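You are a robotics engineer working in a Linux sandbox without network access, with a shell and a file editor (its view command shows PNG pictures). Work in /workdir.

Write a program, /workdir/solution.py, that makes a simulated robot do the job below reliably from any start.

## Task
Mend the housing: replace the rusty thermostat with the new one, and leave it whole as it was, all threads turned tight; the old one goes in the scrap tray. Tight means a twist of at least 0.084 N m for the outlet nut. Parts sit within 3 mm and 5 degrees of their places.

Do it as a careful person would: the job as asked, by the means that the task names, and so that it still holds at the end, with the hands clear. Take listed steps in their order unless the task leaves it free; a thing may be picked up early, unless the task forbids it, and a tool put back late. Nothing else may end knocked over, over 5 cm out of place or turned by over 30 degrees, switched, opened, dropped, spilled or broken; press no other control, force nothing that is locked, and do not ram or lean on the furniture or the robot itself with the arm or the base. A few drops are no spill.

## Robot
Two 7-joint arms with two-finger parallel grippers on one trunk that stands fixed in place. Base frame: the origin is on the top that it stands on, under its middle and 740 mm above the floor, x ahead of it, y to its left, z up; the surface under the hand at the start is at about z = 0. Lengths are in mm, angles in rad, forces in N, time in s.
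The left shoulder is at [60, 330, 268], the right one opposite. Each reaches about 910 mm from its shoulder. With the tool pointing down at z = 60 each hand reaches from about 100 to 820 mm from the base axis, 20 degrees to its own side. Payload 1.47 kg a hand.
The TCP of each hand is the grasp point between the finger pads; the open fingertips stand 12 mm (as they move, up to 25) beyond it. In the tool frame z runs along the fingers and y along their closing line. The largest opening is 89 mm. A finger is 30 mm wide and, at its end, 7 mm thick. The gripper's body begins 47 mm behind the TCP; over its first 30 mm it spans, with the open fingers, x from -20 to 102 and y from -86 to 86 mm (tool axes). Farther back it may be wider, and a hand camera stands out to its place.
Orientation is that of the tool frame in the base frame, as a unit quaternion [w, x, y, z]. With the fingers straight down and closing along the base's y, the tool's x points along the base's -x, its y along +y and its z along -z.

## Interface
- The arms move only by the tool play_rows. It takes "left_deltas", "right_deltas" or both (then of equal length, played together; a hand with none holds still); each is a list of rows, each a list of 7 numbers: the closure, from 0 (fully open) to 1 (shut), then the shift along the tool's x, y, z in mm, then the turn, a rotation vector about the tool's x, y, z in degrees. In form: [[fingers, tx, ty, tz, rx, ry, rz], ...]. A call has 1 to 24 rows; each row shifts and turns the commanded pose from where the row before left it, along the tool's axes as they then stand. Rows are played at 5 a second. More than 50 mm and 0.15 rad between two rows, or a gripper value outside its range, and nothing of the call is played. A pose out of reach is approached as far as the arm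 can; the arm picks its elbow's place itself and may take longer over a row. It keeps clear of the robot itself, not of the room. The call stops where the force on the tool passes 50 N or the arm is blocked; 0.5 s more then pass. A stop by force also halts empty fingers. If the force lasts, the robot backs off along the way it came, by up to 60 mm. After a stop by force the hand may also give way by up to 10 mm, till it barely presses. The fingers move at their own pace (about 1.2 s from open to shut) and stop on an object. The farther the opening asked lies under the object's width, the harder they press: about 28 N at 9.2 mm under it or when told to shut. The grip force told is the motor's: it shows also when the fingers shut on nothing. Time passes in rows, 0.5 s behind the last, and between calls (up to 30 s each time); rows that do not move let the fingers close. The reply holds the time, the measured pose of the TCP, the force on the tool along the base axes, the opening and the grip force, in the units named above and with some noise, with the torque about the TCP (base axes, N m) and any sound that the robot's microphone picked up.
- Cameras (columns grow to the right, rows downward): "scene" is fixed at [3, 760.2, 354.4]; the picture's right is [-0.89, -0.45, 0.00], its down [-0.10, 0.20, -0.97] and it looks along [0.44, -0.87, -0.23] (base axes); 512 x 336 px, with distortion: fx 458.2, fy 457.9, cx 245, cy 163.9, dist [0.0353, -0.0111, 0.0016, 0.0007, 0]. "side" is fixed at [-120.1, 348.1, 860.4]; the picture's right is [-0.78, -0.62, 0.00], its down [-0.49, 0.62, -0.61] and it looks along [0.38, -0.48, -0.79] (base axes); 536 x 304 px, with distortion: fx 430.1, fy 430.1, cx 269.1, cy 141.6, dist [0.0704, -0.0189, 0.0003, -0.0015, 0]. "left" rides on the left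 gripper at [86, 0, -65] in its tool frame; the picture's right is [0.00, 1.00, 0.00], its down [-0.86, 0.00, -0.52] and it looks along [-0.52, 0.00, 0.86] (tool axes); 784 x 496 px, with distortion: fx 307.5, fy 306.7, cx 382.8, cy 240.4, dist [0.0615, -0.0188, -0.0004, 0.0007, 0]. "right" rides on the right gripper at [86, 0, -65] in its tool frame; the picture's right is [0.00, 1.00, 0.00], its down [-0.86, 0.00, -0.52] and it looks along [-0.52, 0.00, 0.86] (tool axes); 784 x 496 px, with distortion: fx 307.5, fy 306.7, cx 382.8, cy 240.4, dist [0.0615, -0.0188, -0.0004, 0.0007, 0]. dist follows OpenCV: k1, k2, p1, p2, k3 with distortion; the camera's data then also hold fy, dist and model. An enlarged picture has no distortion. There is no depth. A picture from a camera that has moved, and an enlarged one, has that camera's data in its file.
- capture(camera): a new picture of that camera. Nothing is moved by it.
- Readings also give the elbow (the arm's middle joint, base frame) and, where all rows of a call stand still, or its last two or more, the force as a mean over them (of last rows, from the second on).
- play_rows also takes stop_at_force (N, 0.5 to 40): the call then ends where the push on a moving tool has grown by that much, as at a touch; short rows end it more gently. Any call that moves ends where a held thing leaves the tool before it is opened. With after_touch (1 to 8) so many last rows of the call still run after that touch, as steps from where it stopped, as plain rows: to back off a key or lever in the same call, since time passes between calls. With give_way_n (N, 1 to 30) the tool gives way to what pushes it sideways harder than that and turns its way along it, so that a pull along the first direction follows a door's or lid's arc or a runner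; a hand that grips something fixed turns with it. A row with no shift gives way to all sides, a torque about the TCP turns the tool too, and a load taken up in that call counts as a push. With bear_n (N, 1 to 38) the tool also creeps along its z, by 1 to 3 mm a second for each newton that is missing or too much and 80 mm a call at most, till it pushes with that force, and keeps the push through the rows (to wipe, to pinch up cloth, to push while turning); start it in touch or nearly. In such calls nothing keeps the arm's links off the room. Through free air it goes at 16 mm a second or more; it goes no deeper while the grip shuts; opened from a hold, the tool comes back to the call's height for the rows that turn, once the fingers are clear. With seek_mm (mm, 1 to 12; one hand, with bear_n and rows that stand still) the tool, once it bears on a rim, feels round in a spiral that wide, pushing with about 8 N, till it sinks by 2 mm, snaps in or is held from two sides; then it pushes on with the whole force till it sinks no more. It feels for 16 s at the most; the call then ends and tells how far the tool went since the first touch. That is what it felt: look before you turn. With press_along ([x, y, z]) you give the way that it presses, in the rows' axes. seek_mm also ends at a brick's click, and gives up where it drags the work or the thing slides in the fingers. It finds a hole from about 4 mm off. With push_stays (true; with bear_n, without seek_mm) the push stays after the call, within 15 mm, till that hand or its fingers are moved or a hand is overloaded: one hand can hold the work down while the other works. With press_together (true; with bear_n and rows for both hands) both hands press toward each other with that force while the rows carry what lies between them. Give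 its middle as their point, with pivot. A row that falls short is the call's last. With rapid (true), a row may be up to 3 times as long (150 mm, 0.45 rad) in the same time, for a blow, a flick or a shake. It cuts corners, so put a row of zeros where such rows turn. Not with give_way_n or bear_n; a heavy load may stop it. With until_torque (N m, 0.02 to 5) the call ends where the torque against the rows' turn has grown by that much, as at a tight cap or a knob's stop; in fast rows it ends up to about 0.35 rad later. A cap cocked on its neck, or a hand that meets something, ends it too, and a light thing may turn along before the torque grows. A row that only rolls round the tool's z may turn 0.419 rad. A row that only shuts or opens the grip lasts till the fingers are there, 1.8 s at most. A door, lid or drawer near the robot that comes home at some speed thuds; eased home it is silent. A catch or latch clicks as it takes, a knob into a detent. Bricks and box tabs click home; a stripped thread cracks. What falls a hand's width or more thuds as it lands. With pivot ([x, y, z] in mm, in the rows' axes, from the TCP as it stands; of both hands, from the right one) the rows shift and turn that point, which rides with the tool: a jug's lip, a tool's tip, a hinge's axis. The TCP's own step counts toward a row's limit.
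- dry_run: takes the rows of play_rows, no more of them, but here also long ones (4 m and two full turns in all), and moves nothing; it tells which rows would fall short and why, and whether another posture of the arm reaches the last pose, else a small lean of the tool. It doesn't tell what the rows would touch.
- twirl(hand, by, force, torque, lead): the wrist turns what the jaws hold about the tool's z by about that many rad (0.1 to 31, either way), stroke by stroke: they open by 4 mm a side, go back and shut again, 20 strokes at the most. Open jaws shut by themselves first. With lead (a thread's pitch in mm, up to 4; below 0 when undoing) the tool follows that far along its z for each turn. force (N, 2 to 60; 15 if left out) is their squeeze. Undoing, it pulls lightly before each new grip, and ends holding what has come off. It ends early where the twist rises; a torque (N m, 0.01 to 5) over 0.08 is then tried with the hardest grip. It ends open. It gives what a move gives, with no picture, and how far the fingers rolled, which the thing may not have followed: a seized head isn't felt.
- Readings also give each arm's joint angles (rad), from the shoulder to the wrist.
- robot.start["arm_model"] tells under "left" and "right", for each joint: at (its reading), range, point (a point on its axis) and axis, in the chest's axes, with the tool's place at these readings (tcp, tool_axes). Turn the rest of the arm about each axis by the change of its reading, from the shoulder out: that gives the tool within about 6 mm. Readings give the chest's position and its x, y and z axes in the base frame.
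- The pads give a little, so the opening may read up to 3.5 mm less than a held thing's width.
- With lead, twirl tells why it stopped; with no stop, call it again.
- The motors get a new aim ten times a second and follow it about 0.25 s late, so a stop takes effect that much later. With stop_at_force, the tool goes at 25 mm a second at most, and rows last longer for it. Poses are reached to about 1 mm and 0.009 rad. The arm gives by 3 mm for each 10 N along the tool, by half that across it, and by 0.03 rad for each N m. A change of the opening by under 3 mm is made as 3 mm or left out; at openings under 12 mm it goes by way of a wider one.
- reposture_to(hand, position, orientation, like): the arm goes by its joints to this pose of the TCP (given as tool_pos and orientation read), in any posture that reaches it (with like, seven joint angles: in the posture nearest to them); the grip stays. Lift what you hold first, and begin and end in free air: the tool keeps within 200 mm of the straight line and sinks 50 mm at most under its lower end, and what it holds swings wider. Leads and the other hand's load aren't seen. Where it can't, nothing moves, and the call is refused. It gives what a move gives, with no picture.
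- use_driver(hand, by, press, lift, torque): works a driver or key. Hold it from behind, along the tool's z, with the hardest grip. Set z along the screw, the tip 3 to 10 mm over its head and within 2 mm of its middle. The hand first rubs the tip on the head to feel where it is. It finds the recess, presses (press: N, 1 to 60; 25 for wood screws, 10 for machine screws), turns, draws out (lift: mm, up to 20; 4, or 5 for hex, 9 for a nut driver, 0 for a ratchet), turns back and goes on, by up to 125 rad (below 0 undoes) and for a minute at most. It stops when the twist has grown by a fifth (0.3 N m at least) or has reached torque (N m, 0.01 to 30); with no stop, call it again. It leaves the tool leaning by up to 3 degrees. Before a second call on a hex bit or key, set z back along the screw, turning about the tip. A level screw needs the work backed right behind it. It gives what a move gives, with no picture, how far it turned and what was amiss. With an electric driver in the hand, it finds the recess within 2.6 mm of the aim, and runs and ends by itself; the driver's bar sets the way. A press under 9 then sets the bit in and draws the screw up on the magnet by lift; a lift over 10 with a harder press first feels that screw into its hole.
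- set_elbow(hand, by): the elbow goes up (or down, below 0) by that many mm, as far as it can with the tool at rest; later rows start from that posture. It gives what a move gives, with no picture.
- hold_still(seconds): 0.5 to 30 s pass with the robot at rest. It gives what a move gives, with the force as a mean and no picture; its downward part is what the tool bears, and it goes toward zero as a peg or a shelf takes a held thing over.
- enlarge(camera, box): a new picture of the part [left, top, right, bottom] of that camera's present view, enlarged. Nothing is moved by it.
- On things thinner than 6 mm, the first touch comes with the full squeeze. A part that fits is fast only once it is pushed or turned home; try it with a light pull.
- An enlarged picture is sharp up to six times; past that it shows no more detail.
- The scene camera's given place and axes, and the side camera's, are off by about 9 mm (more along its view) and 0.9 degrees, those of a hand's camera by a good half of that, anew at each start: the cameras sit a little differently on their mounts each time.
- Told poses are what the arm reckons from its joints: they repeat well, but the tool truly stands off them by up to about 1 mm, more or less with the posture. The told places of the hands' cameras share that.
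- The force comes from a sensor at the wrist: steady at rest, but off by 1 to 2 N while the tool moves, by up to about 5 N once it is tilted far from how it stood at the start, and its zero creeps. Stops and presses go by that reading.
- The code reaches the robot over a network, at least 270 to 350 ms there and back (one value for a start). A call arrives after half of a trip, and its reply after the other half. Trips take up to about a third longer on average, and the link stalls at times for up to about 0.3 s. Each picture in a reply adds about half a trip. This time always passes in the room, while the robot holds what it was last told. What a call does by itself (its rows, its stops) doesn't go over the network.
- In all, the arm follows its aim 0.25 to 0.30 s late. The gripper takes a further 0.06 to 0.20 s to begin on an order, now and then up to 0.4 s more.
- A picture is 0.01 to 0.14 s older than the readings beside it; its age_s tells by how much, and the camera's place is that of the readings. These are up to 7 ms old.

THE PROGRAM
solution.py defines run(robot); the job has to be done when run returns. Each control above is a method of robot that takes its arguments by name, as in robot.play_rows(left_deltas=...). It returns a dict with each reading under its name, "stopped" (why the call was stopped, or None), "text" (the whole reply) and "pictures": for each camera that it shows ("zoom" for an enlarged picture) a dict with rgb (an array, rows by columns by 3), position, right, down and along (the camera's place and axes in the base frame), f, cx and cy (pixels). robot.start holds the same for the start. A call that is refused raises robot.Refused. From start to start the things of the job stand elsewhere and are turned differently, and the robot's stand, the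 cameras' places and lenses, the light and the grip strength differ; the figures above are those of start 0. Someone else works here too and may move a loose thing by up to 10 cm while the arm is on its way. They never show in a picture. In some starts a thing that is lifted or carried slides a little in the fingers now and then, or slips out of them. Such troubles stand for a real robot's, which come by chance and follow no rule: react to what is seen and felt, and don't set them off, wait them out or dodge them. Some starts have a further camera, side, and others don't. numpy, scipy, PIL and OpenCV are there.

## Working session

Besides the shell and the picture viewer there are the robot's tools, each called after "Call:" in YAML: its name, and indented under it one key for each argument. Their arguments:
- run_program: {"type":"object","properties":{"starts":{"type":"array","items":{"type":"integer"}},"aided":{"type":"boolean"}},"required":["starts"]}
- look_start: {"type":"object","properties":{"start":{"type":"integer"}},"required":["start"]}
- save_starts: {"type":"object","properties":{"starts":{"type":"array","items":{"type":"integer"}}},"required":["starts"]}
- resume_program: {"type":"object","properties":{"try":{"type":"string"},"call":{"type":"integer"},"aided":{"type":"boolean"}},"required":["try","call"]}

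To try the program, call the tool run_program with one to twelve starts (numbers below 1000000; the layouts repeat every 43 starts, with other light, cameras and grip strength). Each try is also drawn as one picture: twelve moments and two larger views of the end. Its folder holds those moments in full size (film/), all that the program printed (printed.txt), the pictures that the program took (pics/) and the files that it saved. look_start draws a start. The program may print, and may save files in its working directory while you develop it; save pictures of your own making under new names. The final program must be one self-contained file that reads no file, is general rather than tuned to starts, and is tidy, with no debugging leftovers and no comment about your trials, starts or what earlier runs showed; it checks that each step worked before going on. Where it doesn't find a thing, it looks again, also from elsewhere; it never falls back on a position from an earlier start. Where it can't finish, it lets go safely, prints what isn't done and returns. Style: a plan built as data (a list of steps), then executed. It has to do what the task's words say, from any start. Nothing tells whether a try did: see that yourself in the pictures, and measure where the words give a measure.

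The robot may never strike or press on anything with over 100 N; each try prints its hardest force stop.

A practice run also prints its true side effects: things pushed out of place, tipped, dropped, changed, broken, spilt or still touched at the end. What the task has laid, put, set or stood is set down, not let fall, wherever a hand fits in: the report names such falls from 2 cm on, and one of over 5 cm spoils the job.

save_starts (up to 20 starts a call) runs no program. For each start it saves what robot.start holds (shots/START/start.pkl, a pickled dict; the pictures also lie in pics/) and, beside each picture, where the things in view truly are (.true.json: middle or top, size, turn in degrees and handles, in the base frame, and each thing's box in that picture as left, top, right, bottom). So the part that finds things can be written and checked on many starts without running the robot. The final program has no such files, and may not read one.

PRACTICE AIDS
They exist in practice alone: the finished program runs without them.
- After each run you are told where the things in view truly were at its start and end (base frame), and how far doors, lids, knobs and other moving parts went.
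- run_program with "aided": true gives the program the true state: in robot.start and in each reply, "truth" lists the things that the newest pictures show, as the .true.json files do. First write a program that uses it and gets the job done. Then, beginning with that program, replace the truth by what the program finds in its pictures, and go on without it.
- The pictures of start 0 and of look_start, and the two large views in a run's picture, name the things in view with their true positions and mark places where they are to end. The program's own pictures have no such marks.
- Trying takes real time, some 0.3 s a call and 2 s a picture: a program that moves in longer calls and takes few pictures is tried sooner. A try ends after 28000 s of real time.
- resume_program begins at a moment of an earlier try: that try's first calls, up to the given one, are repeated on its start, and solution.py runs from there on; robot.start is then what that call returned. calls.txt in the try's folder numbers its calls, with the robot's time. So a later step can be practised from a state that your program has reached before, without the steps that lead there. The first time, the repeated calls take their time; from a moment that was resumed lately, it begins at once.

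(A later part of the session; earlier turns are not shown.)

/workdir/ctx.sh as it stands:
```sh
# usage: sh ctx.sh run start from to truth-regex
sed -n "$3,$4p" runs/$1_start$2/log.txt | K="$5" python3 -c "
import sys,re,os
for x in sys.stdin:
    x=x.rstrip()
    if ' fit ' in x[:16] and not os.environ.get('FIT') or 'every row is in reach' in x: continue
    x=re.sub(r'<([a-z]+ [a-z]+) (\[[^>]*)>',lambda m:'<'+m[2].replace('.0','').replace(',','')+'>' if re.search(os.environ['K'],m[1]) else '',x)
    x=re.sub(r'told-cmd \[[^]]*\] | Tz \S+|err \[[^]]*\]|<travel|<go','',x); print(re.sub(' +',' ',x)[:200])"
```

```bash
cd /workdir && sh ctx.sh 041 137 360 456 "gasket"; echo; sh ctx.sh 041 186 330 352 "rusty"
```

```text
 505.4 #181 l grip<back_off<let_go<put_on [232.1 48.8 92.3 y89.7 t0.6] F [0.1, 0.1, -0.3] w 30.0 q3,7 8 -34
 507.7 #182 l move<back_off<let_go<put_on [231.8 48.8 137.3 y89.7 t0.6] F [0.0, 0.3, -0.2] w 30.0 q3,7 7 -34
 #183 look <[228 -88 2] 118 0> 
done: seat the new thermostat
=== STEP 10 put the gasket back after call 183 t 507.7 cpu 45
 510.9 #184 l move<locate<grasp [218.2 -93.6 205.0 y89.7 t0.1] F [0.0, 0.2, 0.0] w 33.1 q3,7 16 -21
 #185 look <[228 -88 2] 118 0> 
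setback (put the gasket back): the hand has no room at the gasket
 513.1 #186 l grip<free_hand<recover [218.7 -93.6 205.0 y89.7 t0.3] F [0.2, 0.0, -0.3] w 45.2 q3,7 16 -21
 515.3 #187 l move<locate<recover [232.2 49.4 205.0 y89.7 t0.0] F [0.1, 0.0, 0.0] w 45.2 q3,7 8 -36
 #188 look <[228 -88 2] 118 0> 
 518.6 #189 l move<search<stand_up [218.0 -93.3 205.0 y89.8 t0.0] F [-0.1, 0.0, -0.2] w 60.1 q3,7 17 -21
 #190 look <[228 -88 2] 118 0> 
 529.5 #193 l move<turn_over<stand_up [196.4 -109.3 118.9 y118.1 t10.4] F [-0.3, -0.3, 0.2] w 33.1 q3,7 19 13
 532.3 #194 l feel<turn_over<stand_up [196.4 -109.2 68.9 y118.1 t10.4] F [-0.1, 0.1, -0.3] w 33.1 q3,7 15 13
 #195 look <[228 -88 2] 118 0> 
 534.1 #196 l feel<close_on<turn_over<stand_up<grasp [197.1 -110.1 60.6 y117.9 t11.8] F [0.3, 0.0, -0.1] w 33.1 q3,7 15 13
 537.2 #197 l feel<close_on<turn_over<stand_up<grasp [197.1 -110.1 25.8 y117.9 t11.8] F [0.0, 0.8, 0.9] w 33.1 q3,7 14 14 stopped in row 10 (left hand): the force on the tool changed by as much as was
 538.3 #198 l move<close_on<turn_over<stand_up<grasp [197.1 -110.1 24.8 y117.9 t11.8] F [-0.3, 1.1, 2.8] w 33.1 q3,7 14 14
 540.2 #199 l grip<close_on<turn_over<stand_up<grasp [197.1 -110.1 24.8 y117.9 t11.8] F [-0.3, -0.3, 2.7] w 12.5 q3,7 14 14
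setback (put the gasket back): the fingers have not got the gasket
 541.7 #200 l grip<free_hand<recover [197.1 -110.1 24.8 y117.9 t11.8] F [0.9, 0.0, 2.8] w 24.6 q3,7 14 14
 545.8 #201 l feel<free_hand<recover [197.2 -110.1 84.7 y117.9 t11.8] F [0.0, 0.3, -0.1] w 24.6 q3,7 16 12
 551.4 #202 l feel<free_hand<recover [197.2 -110.1 205.0 y117.9 t0.1] F [0.2, 0.1, -0.4] w 24.6 q3,7 17 10
 553.5 #203 l move<locate<recover [232.0 49.3 205.0 y117.9 t0.1] F [-0.2, -0.3, -0.1] w 24.6 q3,7 7 -7
 #204 look <[237 -99 2] 100 0> 
 557.1 #205 l move<search<stand_up [218.0 -93.2 205.0 y117.8 t0.0] F [0.1, 0.1, -0.4] w 60.5 q3,7 16 7
 #206 look <[237 -99 2] 100 0> 
 567.4 #209 l move<turn_over<stand_up [207.5 -121.3 119.4 y129.2 t9.8] F [0.0, 0.1, -0.1] w 33.5 q3,7 17 22
 570.3 #210 l feel<turn_over<stand_up [207.5 -121.2 69.4 y129.2 t9.8] F [0.0, 0.2, 0.0] w 33.5 q3,7 17 23
 #211 look <[237 -99 2] 100 0> 
 572.2 #212 l feel<close_on<turn_over<stand_up<grasp [208.8 -121.4 60.6 y128.9 t11.9] F [0.2, 0.1, 0.1] w 33.5 q3,7 17 21
 575.4 #213 l feel<close_on<turn_over<stand_up<grasp [208.7 -121.5 26.2 y128.9 t11.9] F [-0.1, 0.7, 1.1] w 33.5 q3,7 16 22 stopped in row 10 (left hand): the force on the tool changed by as much as wa
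 576.5 #214 l move<close_on<turn_over<stand_up<grasp [208.7 -121.5 25.2 y128.9 t11.9] F [-0.3, 1.2, 2.6] w 33.5 q3,7 16 22
 578.1 #215 l grip<close_on<turn_over<stand_up<grasp [208.7 -121.5 25.2 y128.9 t11.9] F [1.4, 1.3, 3.5] w 15.2 q3,7 16 22
setback (put the gasket back): the fingers have not got the gasket
 580.0 #216 l grip<free_hand<recover [208.7 -121.5 25.2 y128.9 t11.9] F [0.2, 0.3, -0.3] w 27.3 q3,7 16 22
 584.1 #217 l feel<free_hand<recover [208.8 -121.5 85.2 y128.9 t11.9] F [0.2, 0.1, -0.1] w 27.3 q3,7 17 21
 589.9 #218 l feel<free_hand<recover [208.7 -121.5 205.0 y128.9 t0.0] F [0.1, 0.4, -0.1] w 27.3 q3,7 19 21
 592.1 #219 l move<locate<recover [232.3 49.5 205.0 y128.9 t0.0] F [0.4, 0.2, -0.1] w 27.3 q3,7 10 3
 #220 look <[246 -105 2] 88 0> 
 595.7 #221 l move<search<stand_up [226.0 -101.3 205.0 y129.0 t0.0] F [0.1, 0.3, -0.1] w 60.5 q3,7 20 18
 #222 look <[246 -105 2] 88 0> 
 605.8 #225 l move<turn_over<stand_up [211.7 -115.4 120.3 y117.2 t2.1] F [0.4, -0.2, 0.3] w 33.1 q3,7 21 11
 608.6 #226 l feel<turn_over<stand_up [211.7 -115.4 70.3 y117.2 t2.1] F [-0.2, -0.1, -0.2] w 33.1 q3,7 20 14
 #227 look <[246 -105 2] 88 0> 
 610.5 #228 l feel<close_on<turn_over<stand_up<grasp [212.4 -116.0 61.6 y116.9 t0.7] F [0.3, -0.1, 0.5] w 33.1 q3,7 17 12
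 613.4 #229 l feel<close_on<turn_over<stand_up<grasp [212.1 -116.1 24.6 y116.9 t0.7] F [0.0, 0.4, 0.0] w 33.1 q3,7 16 14
 615.1 #230 l grip<close_on<turn_over<stand_up<grasp [212.1 -116.1 24.6 y116.9 t0.7] F [0.2, -0.4, 0.7] w 17.2 q3,7 16 14
 617.4 #231 l feel<lift<turn_over<stand_up [212.0 -116.2 49.6 y116.9 t0.7] F [0.3, 0.0, -0.3] w 17.2 q3,7 17 13
 623.0 #232 l move<set_down<turn_over [231.1 -81.2 345.0 y132.3 t0.6] F [0.1, -0.1, 0.1] w 0.0 q3,7 18 18 heard: thud, thud, thud
 624.1 #233 l move<set_down<turn_over [231.1 -81.2 345.0 y132.3 t0.6] F [0.2, 0.1, 0.1] w 0.0 q3,7 18 18
TESTDROP gasket [250.2 -64.0 321.0 y103.3 t0.7]
setback (put the gasket back): the gasket has slipped out of the fingers
 625.3 #234 l grip<free_hand<recover [231.1 -81.2 345.0 y132.3 t0.6] F [-0.1, 0.1, 0.0] w 12.1 q3,7 18 18
 627.7 #235 l move<locate<recover [232.4 49.4 205.0 y132.3 t0.0] F [0.3, 0.3, 0.2] w 12.1 q3,7 10 6
 #236 look <[27 -515 -738] 139 180> 

 455.8 #159 l feel<lift<scrap [230.7 47.3 133.5 y89.7 t0.0] F [-0.3, -0.1, -0.6] w 12.0 q3,7 2 -32
 459.8 #160 l move<scrap [237.0 -85.2 178.3 y97.5 t0.0] F [-0.3, 0.0, -0.2] w 0.0 q3,7 9 -16 heard: thud
 460.9 #161 l move<scrap [237.0 -85.2 178.3 y97.5 t0.0] F [-0.3, 0.0, -0.2] w 0.0 q3,7 9 -16
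TESTDROP rusty thermostat [237.0 -85.3 122.0 y97.5 t0.0]
setback (put the rusty thermostat in the scrap tray): the rusty thermostat has slipped out of the fingers
 462.4 #162 l grip<free_hand<recover [237.0 -85.2 178.3 y97.5 t0.0] F [-0.2, 0.0, -0.2] w 12.0 q3,7 9 -16
 464.2 #163 l move<locate<recover [230.6 48.4 205.0 y97.5 t0.0] F [0.1, 0.5, 0.1] w 12.0 q3,7 2 -25
 #164 look <[231 -42 21] -87 0> 
 467.9 #165 l move<locate<scrap [259.9 -270.7 205.0 y97.6 t0.0] F [-0.3, 0.1, -0.3] w 12.0 q3,7 11 -7
 #166 look <[231 -42 21] -87 0> 
done: put the rusty thermostat in the scrap tray
=== STEP 9 seat the new thermostat after call 166 t 467.9 cpu 43
 472.4 #167 l move<locate<grasp [358.9 128.1 205.0 y97.7 t0.1] F [0.1, 0.0, -0.2] w 30.0 q3,7 -8 -46
 #168 look 
```

```bash
cd /workdir && ls && wc -l src/*.py && cp -r src src_041
```

```text
D.json
D2.json
__pycache__
cases.pkl
ctx.sh
dims.py
dv.py
e1.py
e10.py
e11.py
e12.py
e2.py
e3.py
e4.py
e5.py
e6.py
e7.py
e8.py
e9.py
ed.py
eng.py
exp1.py
exph.py
lc.sh
lg.sh
lib0.py
lib1.py
lm.sh
mk.sh
mont.py
pics
runs
sb.py
shots
solution.py
src
src_033
src_040
src_e4
start0
summ.py
sup.py
t1.py
t10.py
t11.py
t12.py
t13.py
t14.py
t15.py
t2.py
t20.py
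t21.py
t22.py
t23.py
t24.py
t25.py
t26.py
t27.py
t28.py
t29.py
t3.py
t30.py
t31.py
t32.py
t33.py
t34.py
t35.py
t36.py
t37.py
t38.py
t4.py
t5.py
t6.py
t7.py
t8.py
t9.py
tm.py
tools.py
tr.py
x1.py
x2.py
x3.py
x4.py
  101 src/00_head.py
  204 src/10_solids.py
  293 src/20_view.py
  176 src/25_parts.py
  251 src/30_arm.py
  858 src/40_job.py
  114 src/90_debug.py
 1997 total
```

```bash
cd /workdir && cat src/00_head.py src/10_solids.py src/20_view.py
```

```text
"""Replace the rusty thermostat of the housing with the new one.

One arm does the job with its hand camera. Parts are found by their colours and
then measured by fitting the edges of simple solid models to the pictures.
Lengths are in mm, angles in degrees, and a pose is a 4 x 4 matrix.
"""
import contextlib
import dataclasses
import functools
import itertools
import math

import cv2
import numpy as np
from numpy.lib.stride_tricks import sliding_window_view
from scipy.optimize import least_squares
from scipy.spatial.transform import Rotation


# ---------------------------------------------------------------- poses

DOWN = np.array([0.0, 0.0, -1.0])


def pose_of(position=(0, 0, 0), turn=(0, 0, 0)):
    """The pose with this position and rotation vector."""
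    pose = np.eye(4)
    pose[:3, :3] = Rotation.from_rotvec(turn, degrees=True).as_matrix()
    pose[:3, 3] = position
    return pose


def upright(x, y, z, yaw=0.0):
    return pose_of((x, y, z), (0, 0, yaw))


def pointing_down(position, yaw, pitch=0.0):
    """A tool pose; at yaw 0 the camera is on the -x side, and pitch leans the fingers to it."""
    return upright(*position, yaw) @ pose_of(turn=(0, 180 + pitch, 0))


def shifted(pose, dx=0.0, dy=0.0, dz=0.0):
    return pose_of((dx, dy, dz)) @ pose


def nudged(pose, step):
    """The pose shifted by step[:3] and turned about its own origin by step[3:], in base axes."""
    moved = pose_of(turn=step[3:6]) @ pose
    moved[:3, 3] = pose[:3, 3] + step[:3]
    return moved


def inverse(pose):
    return np.linalg.inv(pose)


def apply(pose, points):
    return np.asarray(points, float) @ pose[:3, :3].T + pose[:3, 3]


def turn_of(pose):
    return Rotation.from_matrix(pose[:3, :3]).as_rotvec(degrees=True)


def yaw_of(pose):
    return math.degrees(math.atan2(-pose[0, 1], pose[1, 1]))


def tilt_of(pose):
    return math.degrees(math.acos(np.clip(pose[2, 2], -1, 1)))


def lean_of(tool):
    """How far a tool points away from straight down."""
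    return 180 - tilt_of(tool)


def swing(start, end):
    """The rotation vector of the shortest turn from one direction to another."""
    axis = np.cross(start, end)
    angle = math.degrees(math.atan2(length(axis), np.dot(start, end)))
    return angle * (unit(axis) if length(axis) > 1e-9 else unit(np.cross(start, (0, 1, 0.01))))


def wrap(angle, period=360.0):
    return (angle + period / 2) % period - period / 2


def length(vector):
    return float(np.linalg.norm(vector))


def unit(vectors):
    return vectors / (np.linalg.norm(vectors, axis=-1, keepdims=True) + 1e-12)


def apart(a, b):
    """The level distance between two poses."""
    return length(a[:2, 3] - b[:2, 3])


# ---------------------------------------------------------------- models of the parts

FULL_OPENING = 88.8
STUD = 49.0
STUD_TOP = 98.5


def ring(z, *circles, sides=40):
    """The outline at height z that is drawn tight round circles (x, y, radius)."""
    angles = (np.arange(sides) + 0.5) * 2 * math.pi / sides
    ways = np.c_[np.cos(angles), np.sin(angles)]
    circles = np.array(circles, float)
    outer = circles[np.argmax(ways @ circles[:, :2].T + circles[:, 2], axis=1)]
    radii = outer[:, 2:] / math.cos(math.pi / sides)
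    return np.c_[outer[:, :2] + radii * ways, np.full(sides, float(z))]


def oblong(z, x0, x1, y0, y1, radius=0.0):
    corners = [(x, y, radius) for x in (x0 + radius, x1 - radius) for y in (y0 + radius, y1 - radius)]
    if radius:
        return ring(z, *corners, sides=24)
    return np.array([(x1, y1, z), (x0, y1, z), (x0, y0, z), (x1, y0, z)], float)


def edge_points(starts, ends, faces_a, faces_b, sharp):
    """Rows of point, direction, the two faces' normals and sharpness, about 2 mm apart."""
    counts = np.maximum(1, np.round(np.linalg.norm(ends - starts, axis=1) / 2.03)).astype(int)
    index = np.repeat(np.arange(len(starts)), counts)
    share = np.concatenate([(np.arange(n) + 0.5) / n for n in counts])[:, None]
    way = (ends - starts)[index]
    sharp = np.broadcast_to(sharp, len(starts))
    return np.c_[starts[index] + share * way, unit(way), faces_a[index], faces_b[index], sharp[index]]


class Model:
    """Convex solids that hide one another, their edges, and patches of colour."""

    def __init__(self, solids=(), edges=None, patches=()):
        self.solids = list(solids)
        self.edges = np.zeros((0, 13)) if edges is None else edges
        self.patches = list(patches)

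    def __add__(self, other):
        return Model(self.solids + other.solids, np.r_[self.edges, other.edges], self.patches + other.patches)

    def at(self, pose):
        turn, edges = pose[:3, :3], self.edges.copy()
        edges[:, :12] = (edges[:, :12].reshape(-1, 3) @ turn.T).reshape(-1, 12)
        edges[:, :3] += pose[:3, 3]
        back = inverse(pose)
        return Model([planes @ back for planes in self.solids], edges,
                     [(colour, apply(pose, points)) for colour, points in self.patches])

    @property
    def middle(self):
        return (self.edges[:, :3].min(axis=0) + self.edges[:, :3].max(axis=0)) / 2

    def blind(self):
        """The same solids as a mere screen."""
        return Model(self.solids)

    def hides(self, points, eye):
        hidden = np.zeros(len(points), bool)
        for planes in self.solids:
            height = points @ planes[:, :3].T + planes[:, 3] + 0.1
            rate = (eye - points) @ planes[:, :3].T + 1e-9
            crossing = -height / rate
            enters = np.where(rate < 0, crossing, 0).max(axis=1)
            leaves = np.where(rate > 0, crossing, 1).min(axis=1)
            hidden |= np.maximum(enters, 0) < np.minimum(leaves, 1)
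        return hidden

    def bottom(self, pose):
        """The height of its lowest point at a pose."""
        return (self.edges[:, :3] @ pose[2, :3]).min() + pose[2, 3]

    def gap(self, points):
        """About how far the nearest of the points is from the solids; below 0 inside."""
        return min((points @ planes[:, :3].T + planes[:, 3]).max(axis=1).min() for planes in self.solids)

    def outline(self, eye):
        """The edge rows that are seen from a place."""
        sight = unit(eye - self.edges[:, :3])
        a = (self.edges[:, 6:9] * sight).sum(axis=1) > 0
        b = (self.edges[:, 9:12] * sight).sum(axis=1) > 0
        sharp = self.edges[:, 12]
        edges = self.edges[((a != b) & (sharp >= 0)) | (a & b & (sharp > 0))]
        return edges[~self.hides(edges[:, :3], eye)]


def solid(low, high, rims=(0, 1)):
    """The body between two rings; a rim shows always (1), as an outline only (0) or never (-1)."""
    after = lambda rows: np.roll(rows, -1, axis=0)
    sides = unit(np.cross(after(high) - low, high - after(low)))
    caps = [sign * unit(np.cross(r - r.mean(axis=0), after(r) - r).sum(axis=0))
            for sign, r in ((-1, low), (1, high))]
    normals = np.r_[sides, caps]
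    planes = np.c_[normals, -(normals @ np.r_[low, high].T).max(axis=1)]
    edges = [edge_points(r, after(r), sides, np.tile(cap, (len(r), 1)), rim)
             for r, cap, rim in zip((low, high), caps, rims)]
    corner = (sides * after(sides)).sum(axis=1) < 0.7
    edges.append(edge_points(after(low), after(high), sides, after(sides), corner))
    return Model([planes], np.concatenate(edges))


def prism(outline, top, rims=(0, 1)):
    return solid(outline, np.c_[outline[:, :2], np.full(len(outline), float(top))], rims)


def hole(outline, facing=-DOWN):
    """A line on a level face."""
    normals = np.tile(facing, (len(outline), 1))
    return Model(edges=edge_points(outline, np.roll(outline, -1, axis=0), normals, normals, 1))


def patch(colour, *points):
    return Model(patches=[(colour, np.concatenate([np.atleast_2d(p) for p in points]).astype(float))])


def total(models):
    return sum(models, Model())


def dots(z, radius, x=0.0, y=0.0, count=8):
    return ring(z, (x, y, radius), sides=count)


def flange(z):
    return ring(z, (0, 0, 35.9), (-STUD, 0, 11.9), (STUD, 0, 11.9), sides=64)


def stud_model():
    shank = prism(dots(62, 3.8, count=16), 97, (0, 0))
    return shank + solid(dots(97, 3.8, count=16), dots(STUD_TOP, 3, count=16), (-1, 1))


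def housing_model():
    """Origin on the table between the studs, x along them, y away from the blue sensor."""
    corners = [(x, y) for x in (-1, 1) for y in (-1, 1)]
    return (prism(oblong(0, -70, 70, -50, 50, 14.5), 11, (-1, 1))
            + total(hole(dots(11, 4.25, 56 * x, 36 * y, 16)) for x, y in corners)
            + prism(dots(11, 32.8, count=40), 50, (-1, -1))
            + prism(flange(50), 62) + hole(dots(62, 27.5, count=40))
            + total(stud_model().at(upright(x, 0, 0)) for x in (-STUD, STUD))
            + prism(dots(30, 7.2, count=20), 57.3).at(pose_of((0, 0, 28), (90, 0, 0)))
            + patch("metal", [(a * x, b * y, 11) for x, y in corners for a, b in ((64, 22), (42, 44))])
            + patch("table", [(a * x, b * y, 0) for x, y in corners for a, b in ((88, 30), (82, 60), (45, 68))]))


def gasket_model():
    return (prism(flange(0), 3) + hole(dots(3, 22.5, count=32))
            + prism(oblong(0, -12, 12, -60, -20, 5.4), 3, (-1, 1))
            + patch("green", oblong(3, -7, 7, -55, -43)))


def gasket_alone():
    return (patch("green", dots(3, 29)) + total(patch("green", [(x * 38, 0, 3), (x * 56, 0, 3)]) for x in (-1, 1))
            + patch("table", dots(0, 14, count=4)) + patch("table", [(0, 44, 0), (0, 54, 0), (-23, -48, 0), (23, -48, 0)]))


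def outlet_model():
    section = lambda radius: dots(0, radius, count=32)
    bend = [pose_of((0, 15, 34), (-angle, 0, 0)) @ pose_of((0, -15, 0)) for angle in np.linspace(0, 81.8, 6)]
    path = [pose_of((0, 0, 30.5))] + bend + [bend[-1] @ pose_of((0, 0, 47.7))]
    boss = prism(dots(8, 10.4, count=28), 19.3) + hole(dots(19.3, 4.6, count=20)) + hole(dots(0, 4.6, count=20), DOWN)
    return (prism(flange(0), 8) + hole(dots(0, 23.5, count=32), DOWN)
            + total(boss.at(upright(x, 0, 0)) for x in (-STUD, STUD))
            + prism(dots(8, 28.2, count=40), 18.3, (0, 0))
            + solid(dots(18.3, 28.2, count=40), dots(30.5, 15.8, count=40), (-1, -1))
            + total(solid(apply(a, section(15.8)), apply(b, section(15.8)), (-1, -1))
                    for a, b in zip(path, path[1:]))
            + prism(section(16.9), 5, (0, 0)).at(path[-1])
            + patch("metal", [(x, y, 50 + y / 7) for x in (-8, 8) for y in (10, 25, 40, 55)])
            + patch("metal", [(x * a, y, z) for x in (-1, 1)
                              for a, y, z in ((55, 0, 15), (34, 8, 8), (34, -8, 8), (20, -15, 15))]))


def outlet_alone():
    return patch("table", [(x * a, y, 8) for x in (-1, 1) for a, y in ((72, 0), (48, -38), (18, -52), (48, 40))])


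def nut_model():
    return (prism(dots(0, 8.3, count=24), 0.8, (-1, 1)) + prism(dots(0.8, 6.5, count=6), 10.3)
            + hole(dots(10.3, 4.1, count=16)) + hole(dots(0, 4.1, count=16), DOWN))


def thermostat_model():
    return (prism(dots(24.3, 27, count=60), 26.5)
            + prism(dots(0, 14.3, count=32), 2, (0, 0)) + prism(dots(2, 14, count=16), 24.3).blind()
            + solid(dots(26.5, 18.6, count=40), dots(30.5, 16, count=40), (1, 1))
            + solid(oblong(26.5, -19, 19, -6, 6), oblong(42.2, -13, 13, -6, 6), (-1, 1)))


def tray_model():
    return (solid(oblong(0, -73, 73, -73, 73, 11), oblong(27, -75, 75, -75, 75, 11))
            + patch("brass", oblong(15, -60, 60, -60, 60), dots(15, 55))
            + patch("table", oblong(15, -92, 92, -50, 50), oblong(15, -50, 50, -92, 92)))


def blob(colour, z, inner, outer):
    """Patches for a lump of one colour that stands alone on the table."""
    return patch(colour, dots(z, inner), dots(z, inner / 2, count=4)) + patch("table", dots(z, outer, count=12))


# ---------------------------------------------------------------- pictures

def colour_classes(rgb):
    """For each kind of surface, which pixels have its colour; the table's blue sets the balance."""
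    red, green, blue = np.log(cv2.GaussianBlur(rgb, (0, 0), 0.8) + 6).transpose(2, 0, 1)
    warm, leafy, light = red - blue, green - (red + blue) / 2, (red + green + blue) / 3
    lit = light[::4, ::4] > np.percentile(light[::4, ::4], 45)
    bluest = lit & (warm[::4, ::4] <= np.percentile(warm[::4, ::4][lit], 35))
    warm, leafy, light = (a - np.median(a[::4, ::4][bluest]) for a in (warm, leafy, light))
    brass = ((warm > 0.8) & (leafy > 0.1)) | ((warm > 0.5) & (leafy > 0.06) & (light > 0.55))
    glare = rgb.max(axis=2) > 238
    rust = (warm > 0.65) & (leafy < 0.08) & ~brass
    return {"table": (warm < 0.31) & (np.abs(leafy) < 0.12) & (light > -1.4) & (light < 0.55),
            "metal": ((warm > 0.3) & (warm < 0.65) & (np.abs(leafy) < 0.1)) | glare,
            "green": (warm < 0.6) & (leafy > 0.15),
            "brass": brass | glare,
            "rust": rust,
            "low": brass | rust}


class View:
    """A picture with its camera's pose and the things that stand in its way."""

    def __init__(self, picture, pose, screen, tool=None):
        self.pose, self.screen, self.tool = pose, screen, tool
        self.focal = np.array([picture["f"], picture.get("fy", picture["f"])])
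        self.centre = np.array([picture["cx"], picture["cy"]])
        self.dist = np.array(picture.get("dist", np.zeros(5)), float)
        self.rgb = np.asarray(picture["rgb"])
        self.size = np.array(self.rgb.shape[1::-1])
        smooth = cv2.GaussianBlur(self.rgb.astype(np.float32), (0, 0), 0.6)
        self.tone = np.log(smooth + 25)
        self.colours = colour_classes(smooth)

    @property
    def eye(self):
        return self.pose[:3, 3]

    def project(self, points, pose=None):
        """Pixel places; points outside the field of view go far off the picture."""
        pose = self.pose if pose is None else pose
        local = (points - pose[:3, 3]) @ pose[:3, :3]
        depth = np.maximum(local[:, 2], 1e-3)
        x, y = local[:, 0] / depth, local[:, 1] / depth
        k1, k2, p1, p2, _ = self.dist
        r = np.minimum(x * x + y * y, 3.0)
        gain = 1 + k1 * r + k2 * r * r
        x, y = np.clip(x, -9, 9), np.clip(y, -9, 9)
        bent = np.c_[x * gain + 2 * p1 * x * y + p2 * (r + 2 * x * x),
                     y * gain + 2 * p2 * x * y + p1 * (r + 2 * y * y)]
        return bent * self.focal + self.centre

    def inside(self, pixels, margin=2):
        return ((pixels > margin) & (pixels < self.size - 1 - margin)).all(axis=1)

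    def sample(self, image, points, unseen=0.0):
        """What a map of the picture holds at the pixels of points."""
        pixels = self.project(points)
        shown = self.inside(pixels)
        columns, rows = np.round(pixels[shown]).astype(int).T
        found = np.full(len(points), unseen, np.float32)
        found[shown] = np.where(self.covered[rows, columns], unseen, image[rows, columns])
        return found

    def has(self, colour, points, unseen=0.0):
        """1 where a point's pixel has the colour and 0 where not."""
        return self.sample(self.colours[colour], points, unseen)

    def shade(self, model, grain=4):
        """The pixels that a model takes up."""
        columns, rows = np.meshgrid(*(np.arange(grain // 2, n, grain) for n in self.size))
        pixels = np.c_[columns.ravel(), rows.ravel()].astype(float)
        flat = cv2.undistortPoints(((pixels - self.centre) / self.focal)[:, None], np.eye(3), self.dist)[:, 0]
        far = apply(self.pose, np.c_[flat, np.ones(len(flat))] * 1000)
        mask = model.hides(far, self.eye).reshape(rows.shape).astype(np.uint8)
        return cv2.resize(mask, tuple(self.size), interpolation=cv2.INTER_NEAREST)

    def covered(self):
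        return self.shade(self.screen, 8) > 0

    def contrast(self, pixels, normals, reach):
        """How strongly the colour changes across each line, every half pixel within reach."""
        offsets = np.arange(-reach - 0.5, reach + 0.6, 0.5)
        across = pixels[:, None] + offsets[:, None] * normals[:, None]
        along = (normals[:, ::-1] * (1, -1))[:, None]
        tone = sum(cv2.remap(self.tone, (across + k * along).astype(np.float32), None, cv2.INTER_LINEAR,
                             borderMode=cv2.BORDER_REPLICATE) for k in (-1, 0, 1)) / 3
        change = tone[:, 2:] - tone[:, :-2]
        grey = change.mean(axis=2)
        return np.sqrt(grey ** 2 + 3 * ((change - grey[..., None]) ** 2).sum(axis=2))


class Lines:
    """The edges of a model that a view should show, and the contrast found across them."""

    def __init__(self, view, model, pose, reach, screen):
        edges = model.outline(apply(inverse(pose), view.eye))
        points, ways = apply(pose, edges[:, :3]), edges[:, 3:6] @ pose[:3, :3].T
        pixels = view.project(points)
        along = view.project(points + 0.1 * ways) - pixels
        shown = view.inside(pixels, 4) & (np.linalg.norm(along, axis=1) > 0.02)
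        shown[shown] = ~(view.screen + screen).hides(points[shown], view.eye)
        self.view, self.reach, self.origin = view, reach, pose[:3, 3]
        self.points, self.pixels = points[shown], pixels[shown]
        self.normals = unit(along[shown])[:, ::-1] * (1, -1)
        self.contrast = (view.contrast(self.pixels, self.normals, reach) if shown.any()
                         else np.zeros((0, int(4 * reach + 1))))

    def slopes(self):
        """Pixels across each line for a shift by 1 mm and a turn by 1 degree about each axis."""
        moves = [*np.eye(3), *(np.cross(axis, self.points - self.origin) * math.pi / 180 for axis in np.eye(3))]
        return np.stack([((self.view.project(self.points + 0.1 * move) - self.pixels) * self.normals).sum(axis=1)
                         for move in moves], axis=1) * 10

    def matches(self):
        """For each line, the offset of the likeliest edge in the picture and how clear it is."""
        c = self.contrast
        offsets = np.arange(1, c.shape[1] - 1) * 0.5 - self.reach
        before, middle, after = c[:, :-2], c[:, 1:-1], c[:, 2:]
        peaks = np.where((middle >= before) & (middle > after), middle, 0)
        best = np.argmax(np.sqrt(peaks) * np.exp(-(offsets / self.reach) ** 2), axis=1)
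        pick = lambda table: table[np.arange(len(best)), best]
        bend = np.minimum(pick(before) - 2 * pick(middle) + pick(after), -1e-6)
        fine = np.clip(0.25 * (pick(before) - pick(after)) / bend, -0.25, 0.25)
        return offsets[best] + fine, np.clip((pick(peaks) - 0.02) / 0.06, 0, 1)


def robust_step(slopes, offsets, clarity, spread, drift):
    """The least-squares step that brings lines onto their edges, held by a prior."""
    step = np.zeros(slopes.shape[1])
    for scale in (2.0, 1.2, 0.8, 0.6):
        weights = clarity / (1 + ((offsets - slopes @ step) / scale) ** 2) ** 2
        prior = 1 / np.maximum(spread, 1e-4) ** 2
        step = np.linalg.solve(slopes.T @ (slopes * weights[:, None]) + np.diag(prior),
                               slopes.T @ (weights * offsets) - prior * drift)
    return step


def best_step(lines, spread):
    """The step within the spread that lays the lines on the most contrast."""
    slopes = np.concatenate([l.slopes() for l in lines])
    contrast = np.minimum(np.concatenate([l.contrast for l in lines]), 0.12).astype(np.float32)
    reach, rows = lines[0].reach, np.arange(len(slopes))[:, None]
    random, step = np.random.default_rng(0), np.zeros(6)
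    for share in (1.0, 0.5, 0.25, 0.12):
        blur = cv2.GaussianBlur(contrast, (31, 1), 0.5 + 0.5 * share * reach)
        blur[:, [0, -1]] = contrast.mean()
        trials = np.r_[[step], step + share * spread * random.normal(size=(500, 6))]
        columns = np.clip(np.round(2 * (slopes @ trials.T + reach)), 0, 4 * reach).astype(int)
        step = trials[np.argmax(blur[rows, columns].sum(axis=0))]
    return step


def fit(model, pose, views, spread, screen=Model(), reaches=(14, 6, 3, 2, 2)):
    """Refine a pose on the model's edges. Returns it and the share of the edges that were found.

    spread tells how far off the pose may be: mm along and degrees about the base axes."""
    spread, drift, support = np.array(spread, float), np.zeros(6), 0.0
    for reach in reaches:
        lines = [Lines(view, model, pose, reach, screen) for view in views]
        if sum(len(l.points) for l in lines) < 15:
            return pose, 0.0
        if reach > 4:
            step = best_step(lines, spread * reach / reaches[0])
        else:
            slopes = np.concatenate([l.slopes() for l in lines])
            offsets, clarity = np.concatenate([l.matches() for l in lines], axis=1)
            step = robust_step(slopes, offsets, clarity, spread, drift)
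            support = float(np.mean(clarity * np.clip(1.6 - np.abs(offsets - slopes @ step), 0, 1)))
        pose, drift = nudged(pose, step), drift + step
    return pose, support


def likely_places(view, model, around, radius, yaws, cell, count=3):
    """The upright poses near a place at which a picture best shows the model's colours."""
    margin = int(max(np.abs(points[:, :2]).max() for _, points in model.patches) * 1.5 / cell) + 1
    side = 2 * int(radius / cell) + 1
    steps = (np.arange(side + 2 * margin) - side // 2 - margin) * cell
    xs, ys = np.meshgrid(around[0] + steps, around[1] + steps, indexing="ij")

    @functools.cache
    def layer(colour, z):
        found = view.has(colour, np.c_[xs.ravel(), ys.ravel(), np.full(xs.size, z)], unseen=0.3)
        return cv2.GaussianBlur(found.reshape(xs.shape), (0, 0), 0.6)

    def agreement(colour, points):
        cells = np.round(points[:, :2] / cell).astype(int) + margin
        return sum(layer(colour, 6.0 * round(z / 6))[i:i + side, j:j + side]
                   for (i, j), z in zip(cells, points[:, 2])) / len(points)

    scores = np.array([math.prod(0.1 + agreement(colour, apply(upright(0, 0, 0, yaw), points))
                                 for colour, points in model.patches) for yaw in yaws])
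    best, places = scores.max(axis=0), []
    for _ in range(count):
        i, j = np.unravel_index(np.argmax(best), best.shape)
        if best[i, j] < 0.55 ** len(model.patches):
            break
        places.append(upright(xs[i + margin, 0], ys[0, j + margin], 0, yaws[np.argmax(scores[:, i, j])]))
        best[max(0, i - 5):i + 6, max(0, j - 5):j + 6] = 0
    return places


class Traces:
    """Where a picture shows a colour, apart from the known things that have it too."""

    def __init__(self, view, colour, twins):
        shown = cv2.morphologyEx(view.colours[colour].astype(np.uint8), cv2.MORPH_OPEN, np.ones((3, 3), np.uint8))
        self.view = view
        self.own = shown > cv2.dilate(view.shade(view.screen + twins), np.ones((9, 9), np.uint8))
        self.near = cv2.dilate(shown, np.ones((7, 7), np.uint8))

    def edge_volume(self, grid, slack):
        """For eight directions, how near each point of a grid shows to an edge of the colour that runs that way."""
        view, points = self.view, grid.reshape(-1, 3)
        slopes = np.array([cv2.Sobel(view.tone, cv2.CV_32F, dx, 1 - dx) for dx in (1, 0)])
        slopes = 2 * slopes - slopes.mean(axis=3, keepdims=True)
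        x, y = np.take_along_axis(slopes, np.argmax((slopes ** 2).sum(axis=0), axis=2)[None, ..., None], 3)[..., 0]
        edges = cv2.Canny((1000 * x).astype(np.int16), (1000 * y).astype(np.int16), 150, 350, L2gradient=True) * self.near
        ways, scale = np.degrees(np.arctan2(x, -y)), view.focal[0] / ((points.mean(axis=0) - view.eye) @ view.pose[:3, 2])
        gaps = [cv2.distanceTransform(((edges == 0) | (abs(wrap(ways - way, 180)) > 20)).astype(np.uint8), cv2.DIST_L2, 3)
                for way in np.arange(8) * 22.5]
        nearness = [view.sample(np.clip(1.3 - gap / (slack * scale), 0, 1), points, 0.3) for gap in gaps]
        return (100 * np.array(nearness)).astype(np.uint8).reshape(8, *grid.shape[:3])


def lumps(traces, size, around, radius, allowed):
    """Places where one picture shows, or two agree on, a lump of about this radius; the likeliest first."""
    cell, scores, found = max(2.0, size / 10), [], []
    steps = np.arange(-radius - 2 * size, radius + 2 * size, cell)
    grid = np.stack(np.meshgrid(around[0] + steps, around[1] + steps, indexing="ij"), axis=-1)
    away, inside = np.linalg.norm(grid - around[:2], axis=2), allowed(grid)
    heights = np.arange(size / 2, 105, 2 * cell) if len(traces) > 1 else [size / 2]
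    for z in heights:
        points = np.c_[grid.reshape(-1, 2), np.full(away.size, z)]
        layers = inside * [trace.view.sample(trace.own, points).reshape(away.shape) for trace in traces]
        middle, wide = (cv2.GaussianBlur(layer, (0, 0), share * size / cell)
                        for layer, share in ((layers.min(axis=0), 0.55), (layers.max(axis=0), 1.3)))
        scores.append((middle - 1.1 * wide) * (1 - z / 250))
    best, levels = np.max(scores, axis=0), np.argmax(scores, axis=0)
    peaks = (best == cv2.dilate(best, np.ones((9, 9)))) & (best > 0.015) & (away < radius) & inside
    order = np.argsort(-(best * np.exp(-away / 400))[peaks])
    return list(np.c_[grid[peaks], np.take(heights, levels[peaks])][order])


def tumbled(model, traces, place, size, count=24):
    """Poses round a place, turned any way, in which a model's edges run along those of the pictures."""
    cell, reach, radius = max(size / 20, 0.8), 9, 21
    steps = np.arange(-reach - radius, reach + radius + 1) * cell
    grid = place + np.stack(np.meshgrid(steps, steps, steps, indexing="ij"), axis=-1)
    volumes = [sliding_window_view(trace.edge_volume(grid, 2.2 * cell), [2 * reach + 1] * 3, axis=(1, 2, 3))
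               for trace in traces]
    middle, sight = model.middle, np.mean([trace.view.eye for trace in traces], axis=0) - place
    heights, found = grid[0, 0, radius:-radius, 2], []
    for k, z in enumerate(np.linspace(-0.995, 0.995, 170)):
        side = np.append(math.sqrt(1 - z * z) * np.array([math.cos(2.4 * k), math.sin(2.4 * k)]), z)
        for spin in range(0, 360, 12):
            pose = pose_of(place, spin * unit(sight)) @ pose_of(turn=swing(side, sight)) @ pose_of(-middle)
            if spin == 0:
                edges = model.outline(middle + length(sight) * side)
                edges, weight = edges[np.linspace(0, len(edges) - 1, 70).astype(int)], len(edges) ** 0.25
            points, scores = apply(pose, edges[:, :3]), 0
            cells = np.clip(np.round((points - place) / cell).astype(int) + radius, 0, 2 * radius).T
            for trace, volume in zip(traces, volumes):
                x, y = (trace.view.project(points + edges[:, 3:6] @ pose[:3, :3].T) - trace.view.project(points)).T
                ways = np.round(np.arctan2(y, x) * 8 / math.pi).astype(int) % 8
                scores = scores + volume[(ways, *cells)].sum(axis=0, dtype=np.uint16)
            scores[..., heights - place[2] + model.bottom(pose) < -0.2 * size] = 0
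            best = np.unravel_index(np.argmax(scores), scores.shape)
            found.append((weight * scores[best], shifted(pose, *(np.array(best) - reach) * cell)))
    return [pose for _, pose in sorted(found, key=lambda entry: -entry[0])[:count]]


def fingertip(opening):
    """How far the fingers reach beyond the TCP."""
    return 25 - max(0.0, opening - 30) ** 2 / 300


@functools.lru_cache
def fingers(opening):
    """The room that the fingers take up, in tool axes."""
    tip, inner = fingertip(opening) + 1, opening / 2 - 0.5
    finger = (solid(oblong(-12, -17, 18, inner, inner + 19), oblong(tip, -16, 16, inner, inner + 9))
              + solid(oblong(-47, -20, 22, inner, inner + 52), oblong(-12, -17, 20, inner, inner + 21)))
    return (finger + finger.at(upright(0, 0, 0, 180))).blind()


@functools.lru_cache
def gripper(opening):
    """The fingers and the body behind them."""
    return fingers(opening) + prism(oblong(-80, -22, 104, -45, 45), -44).blind()
```

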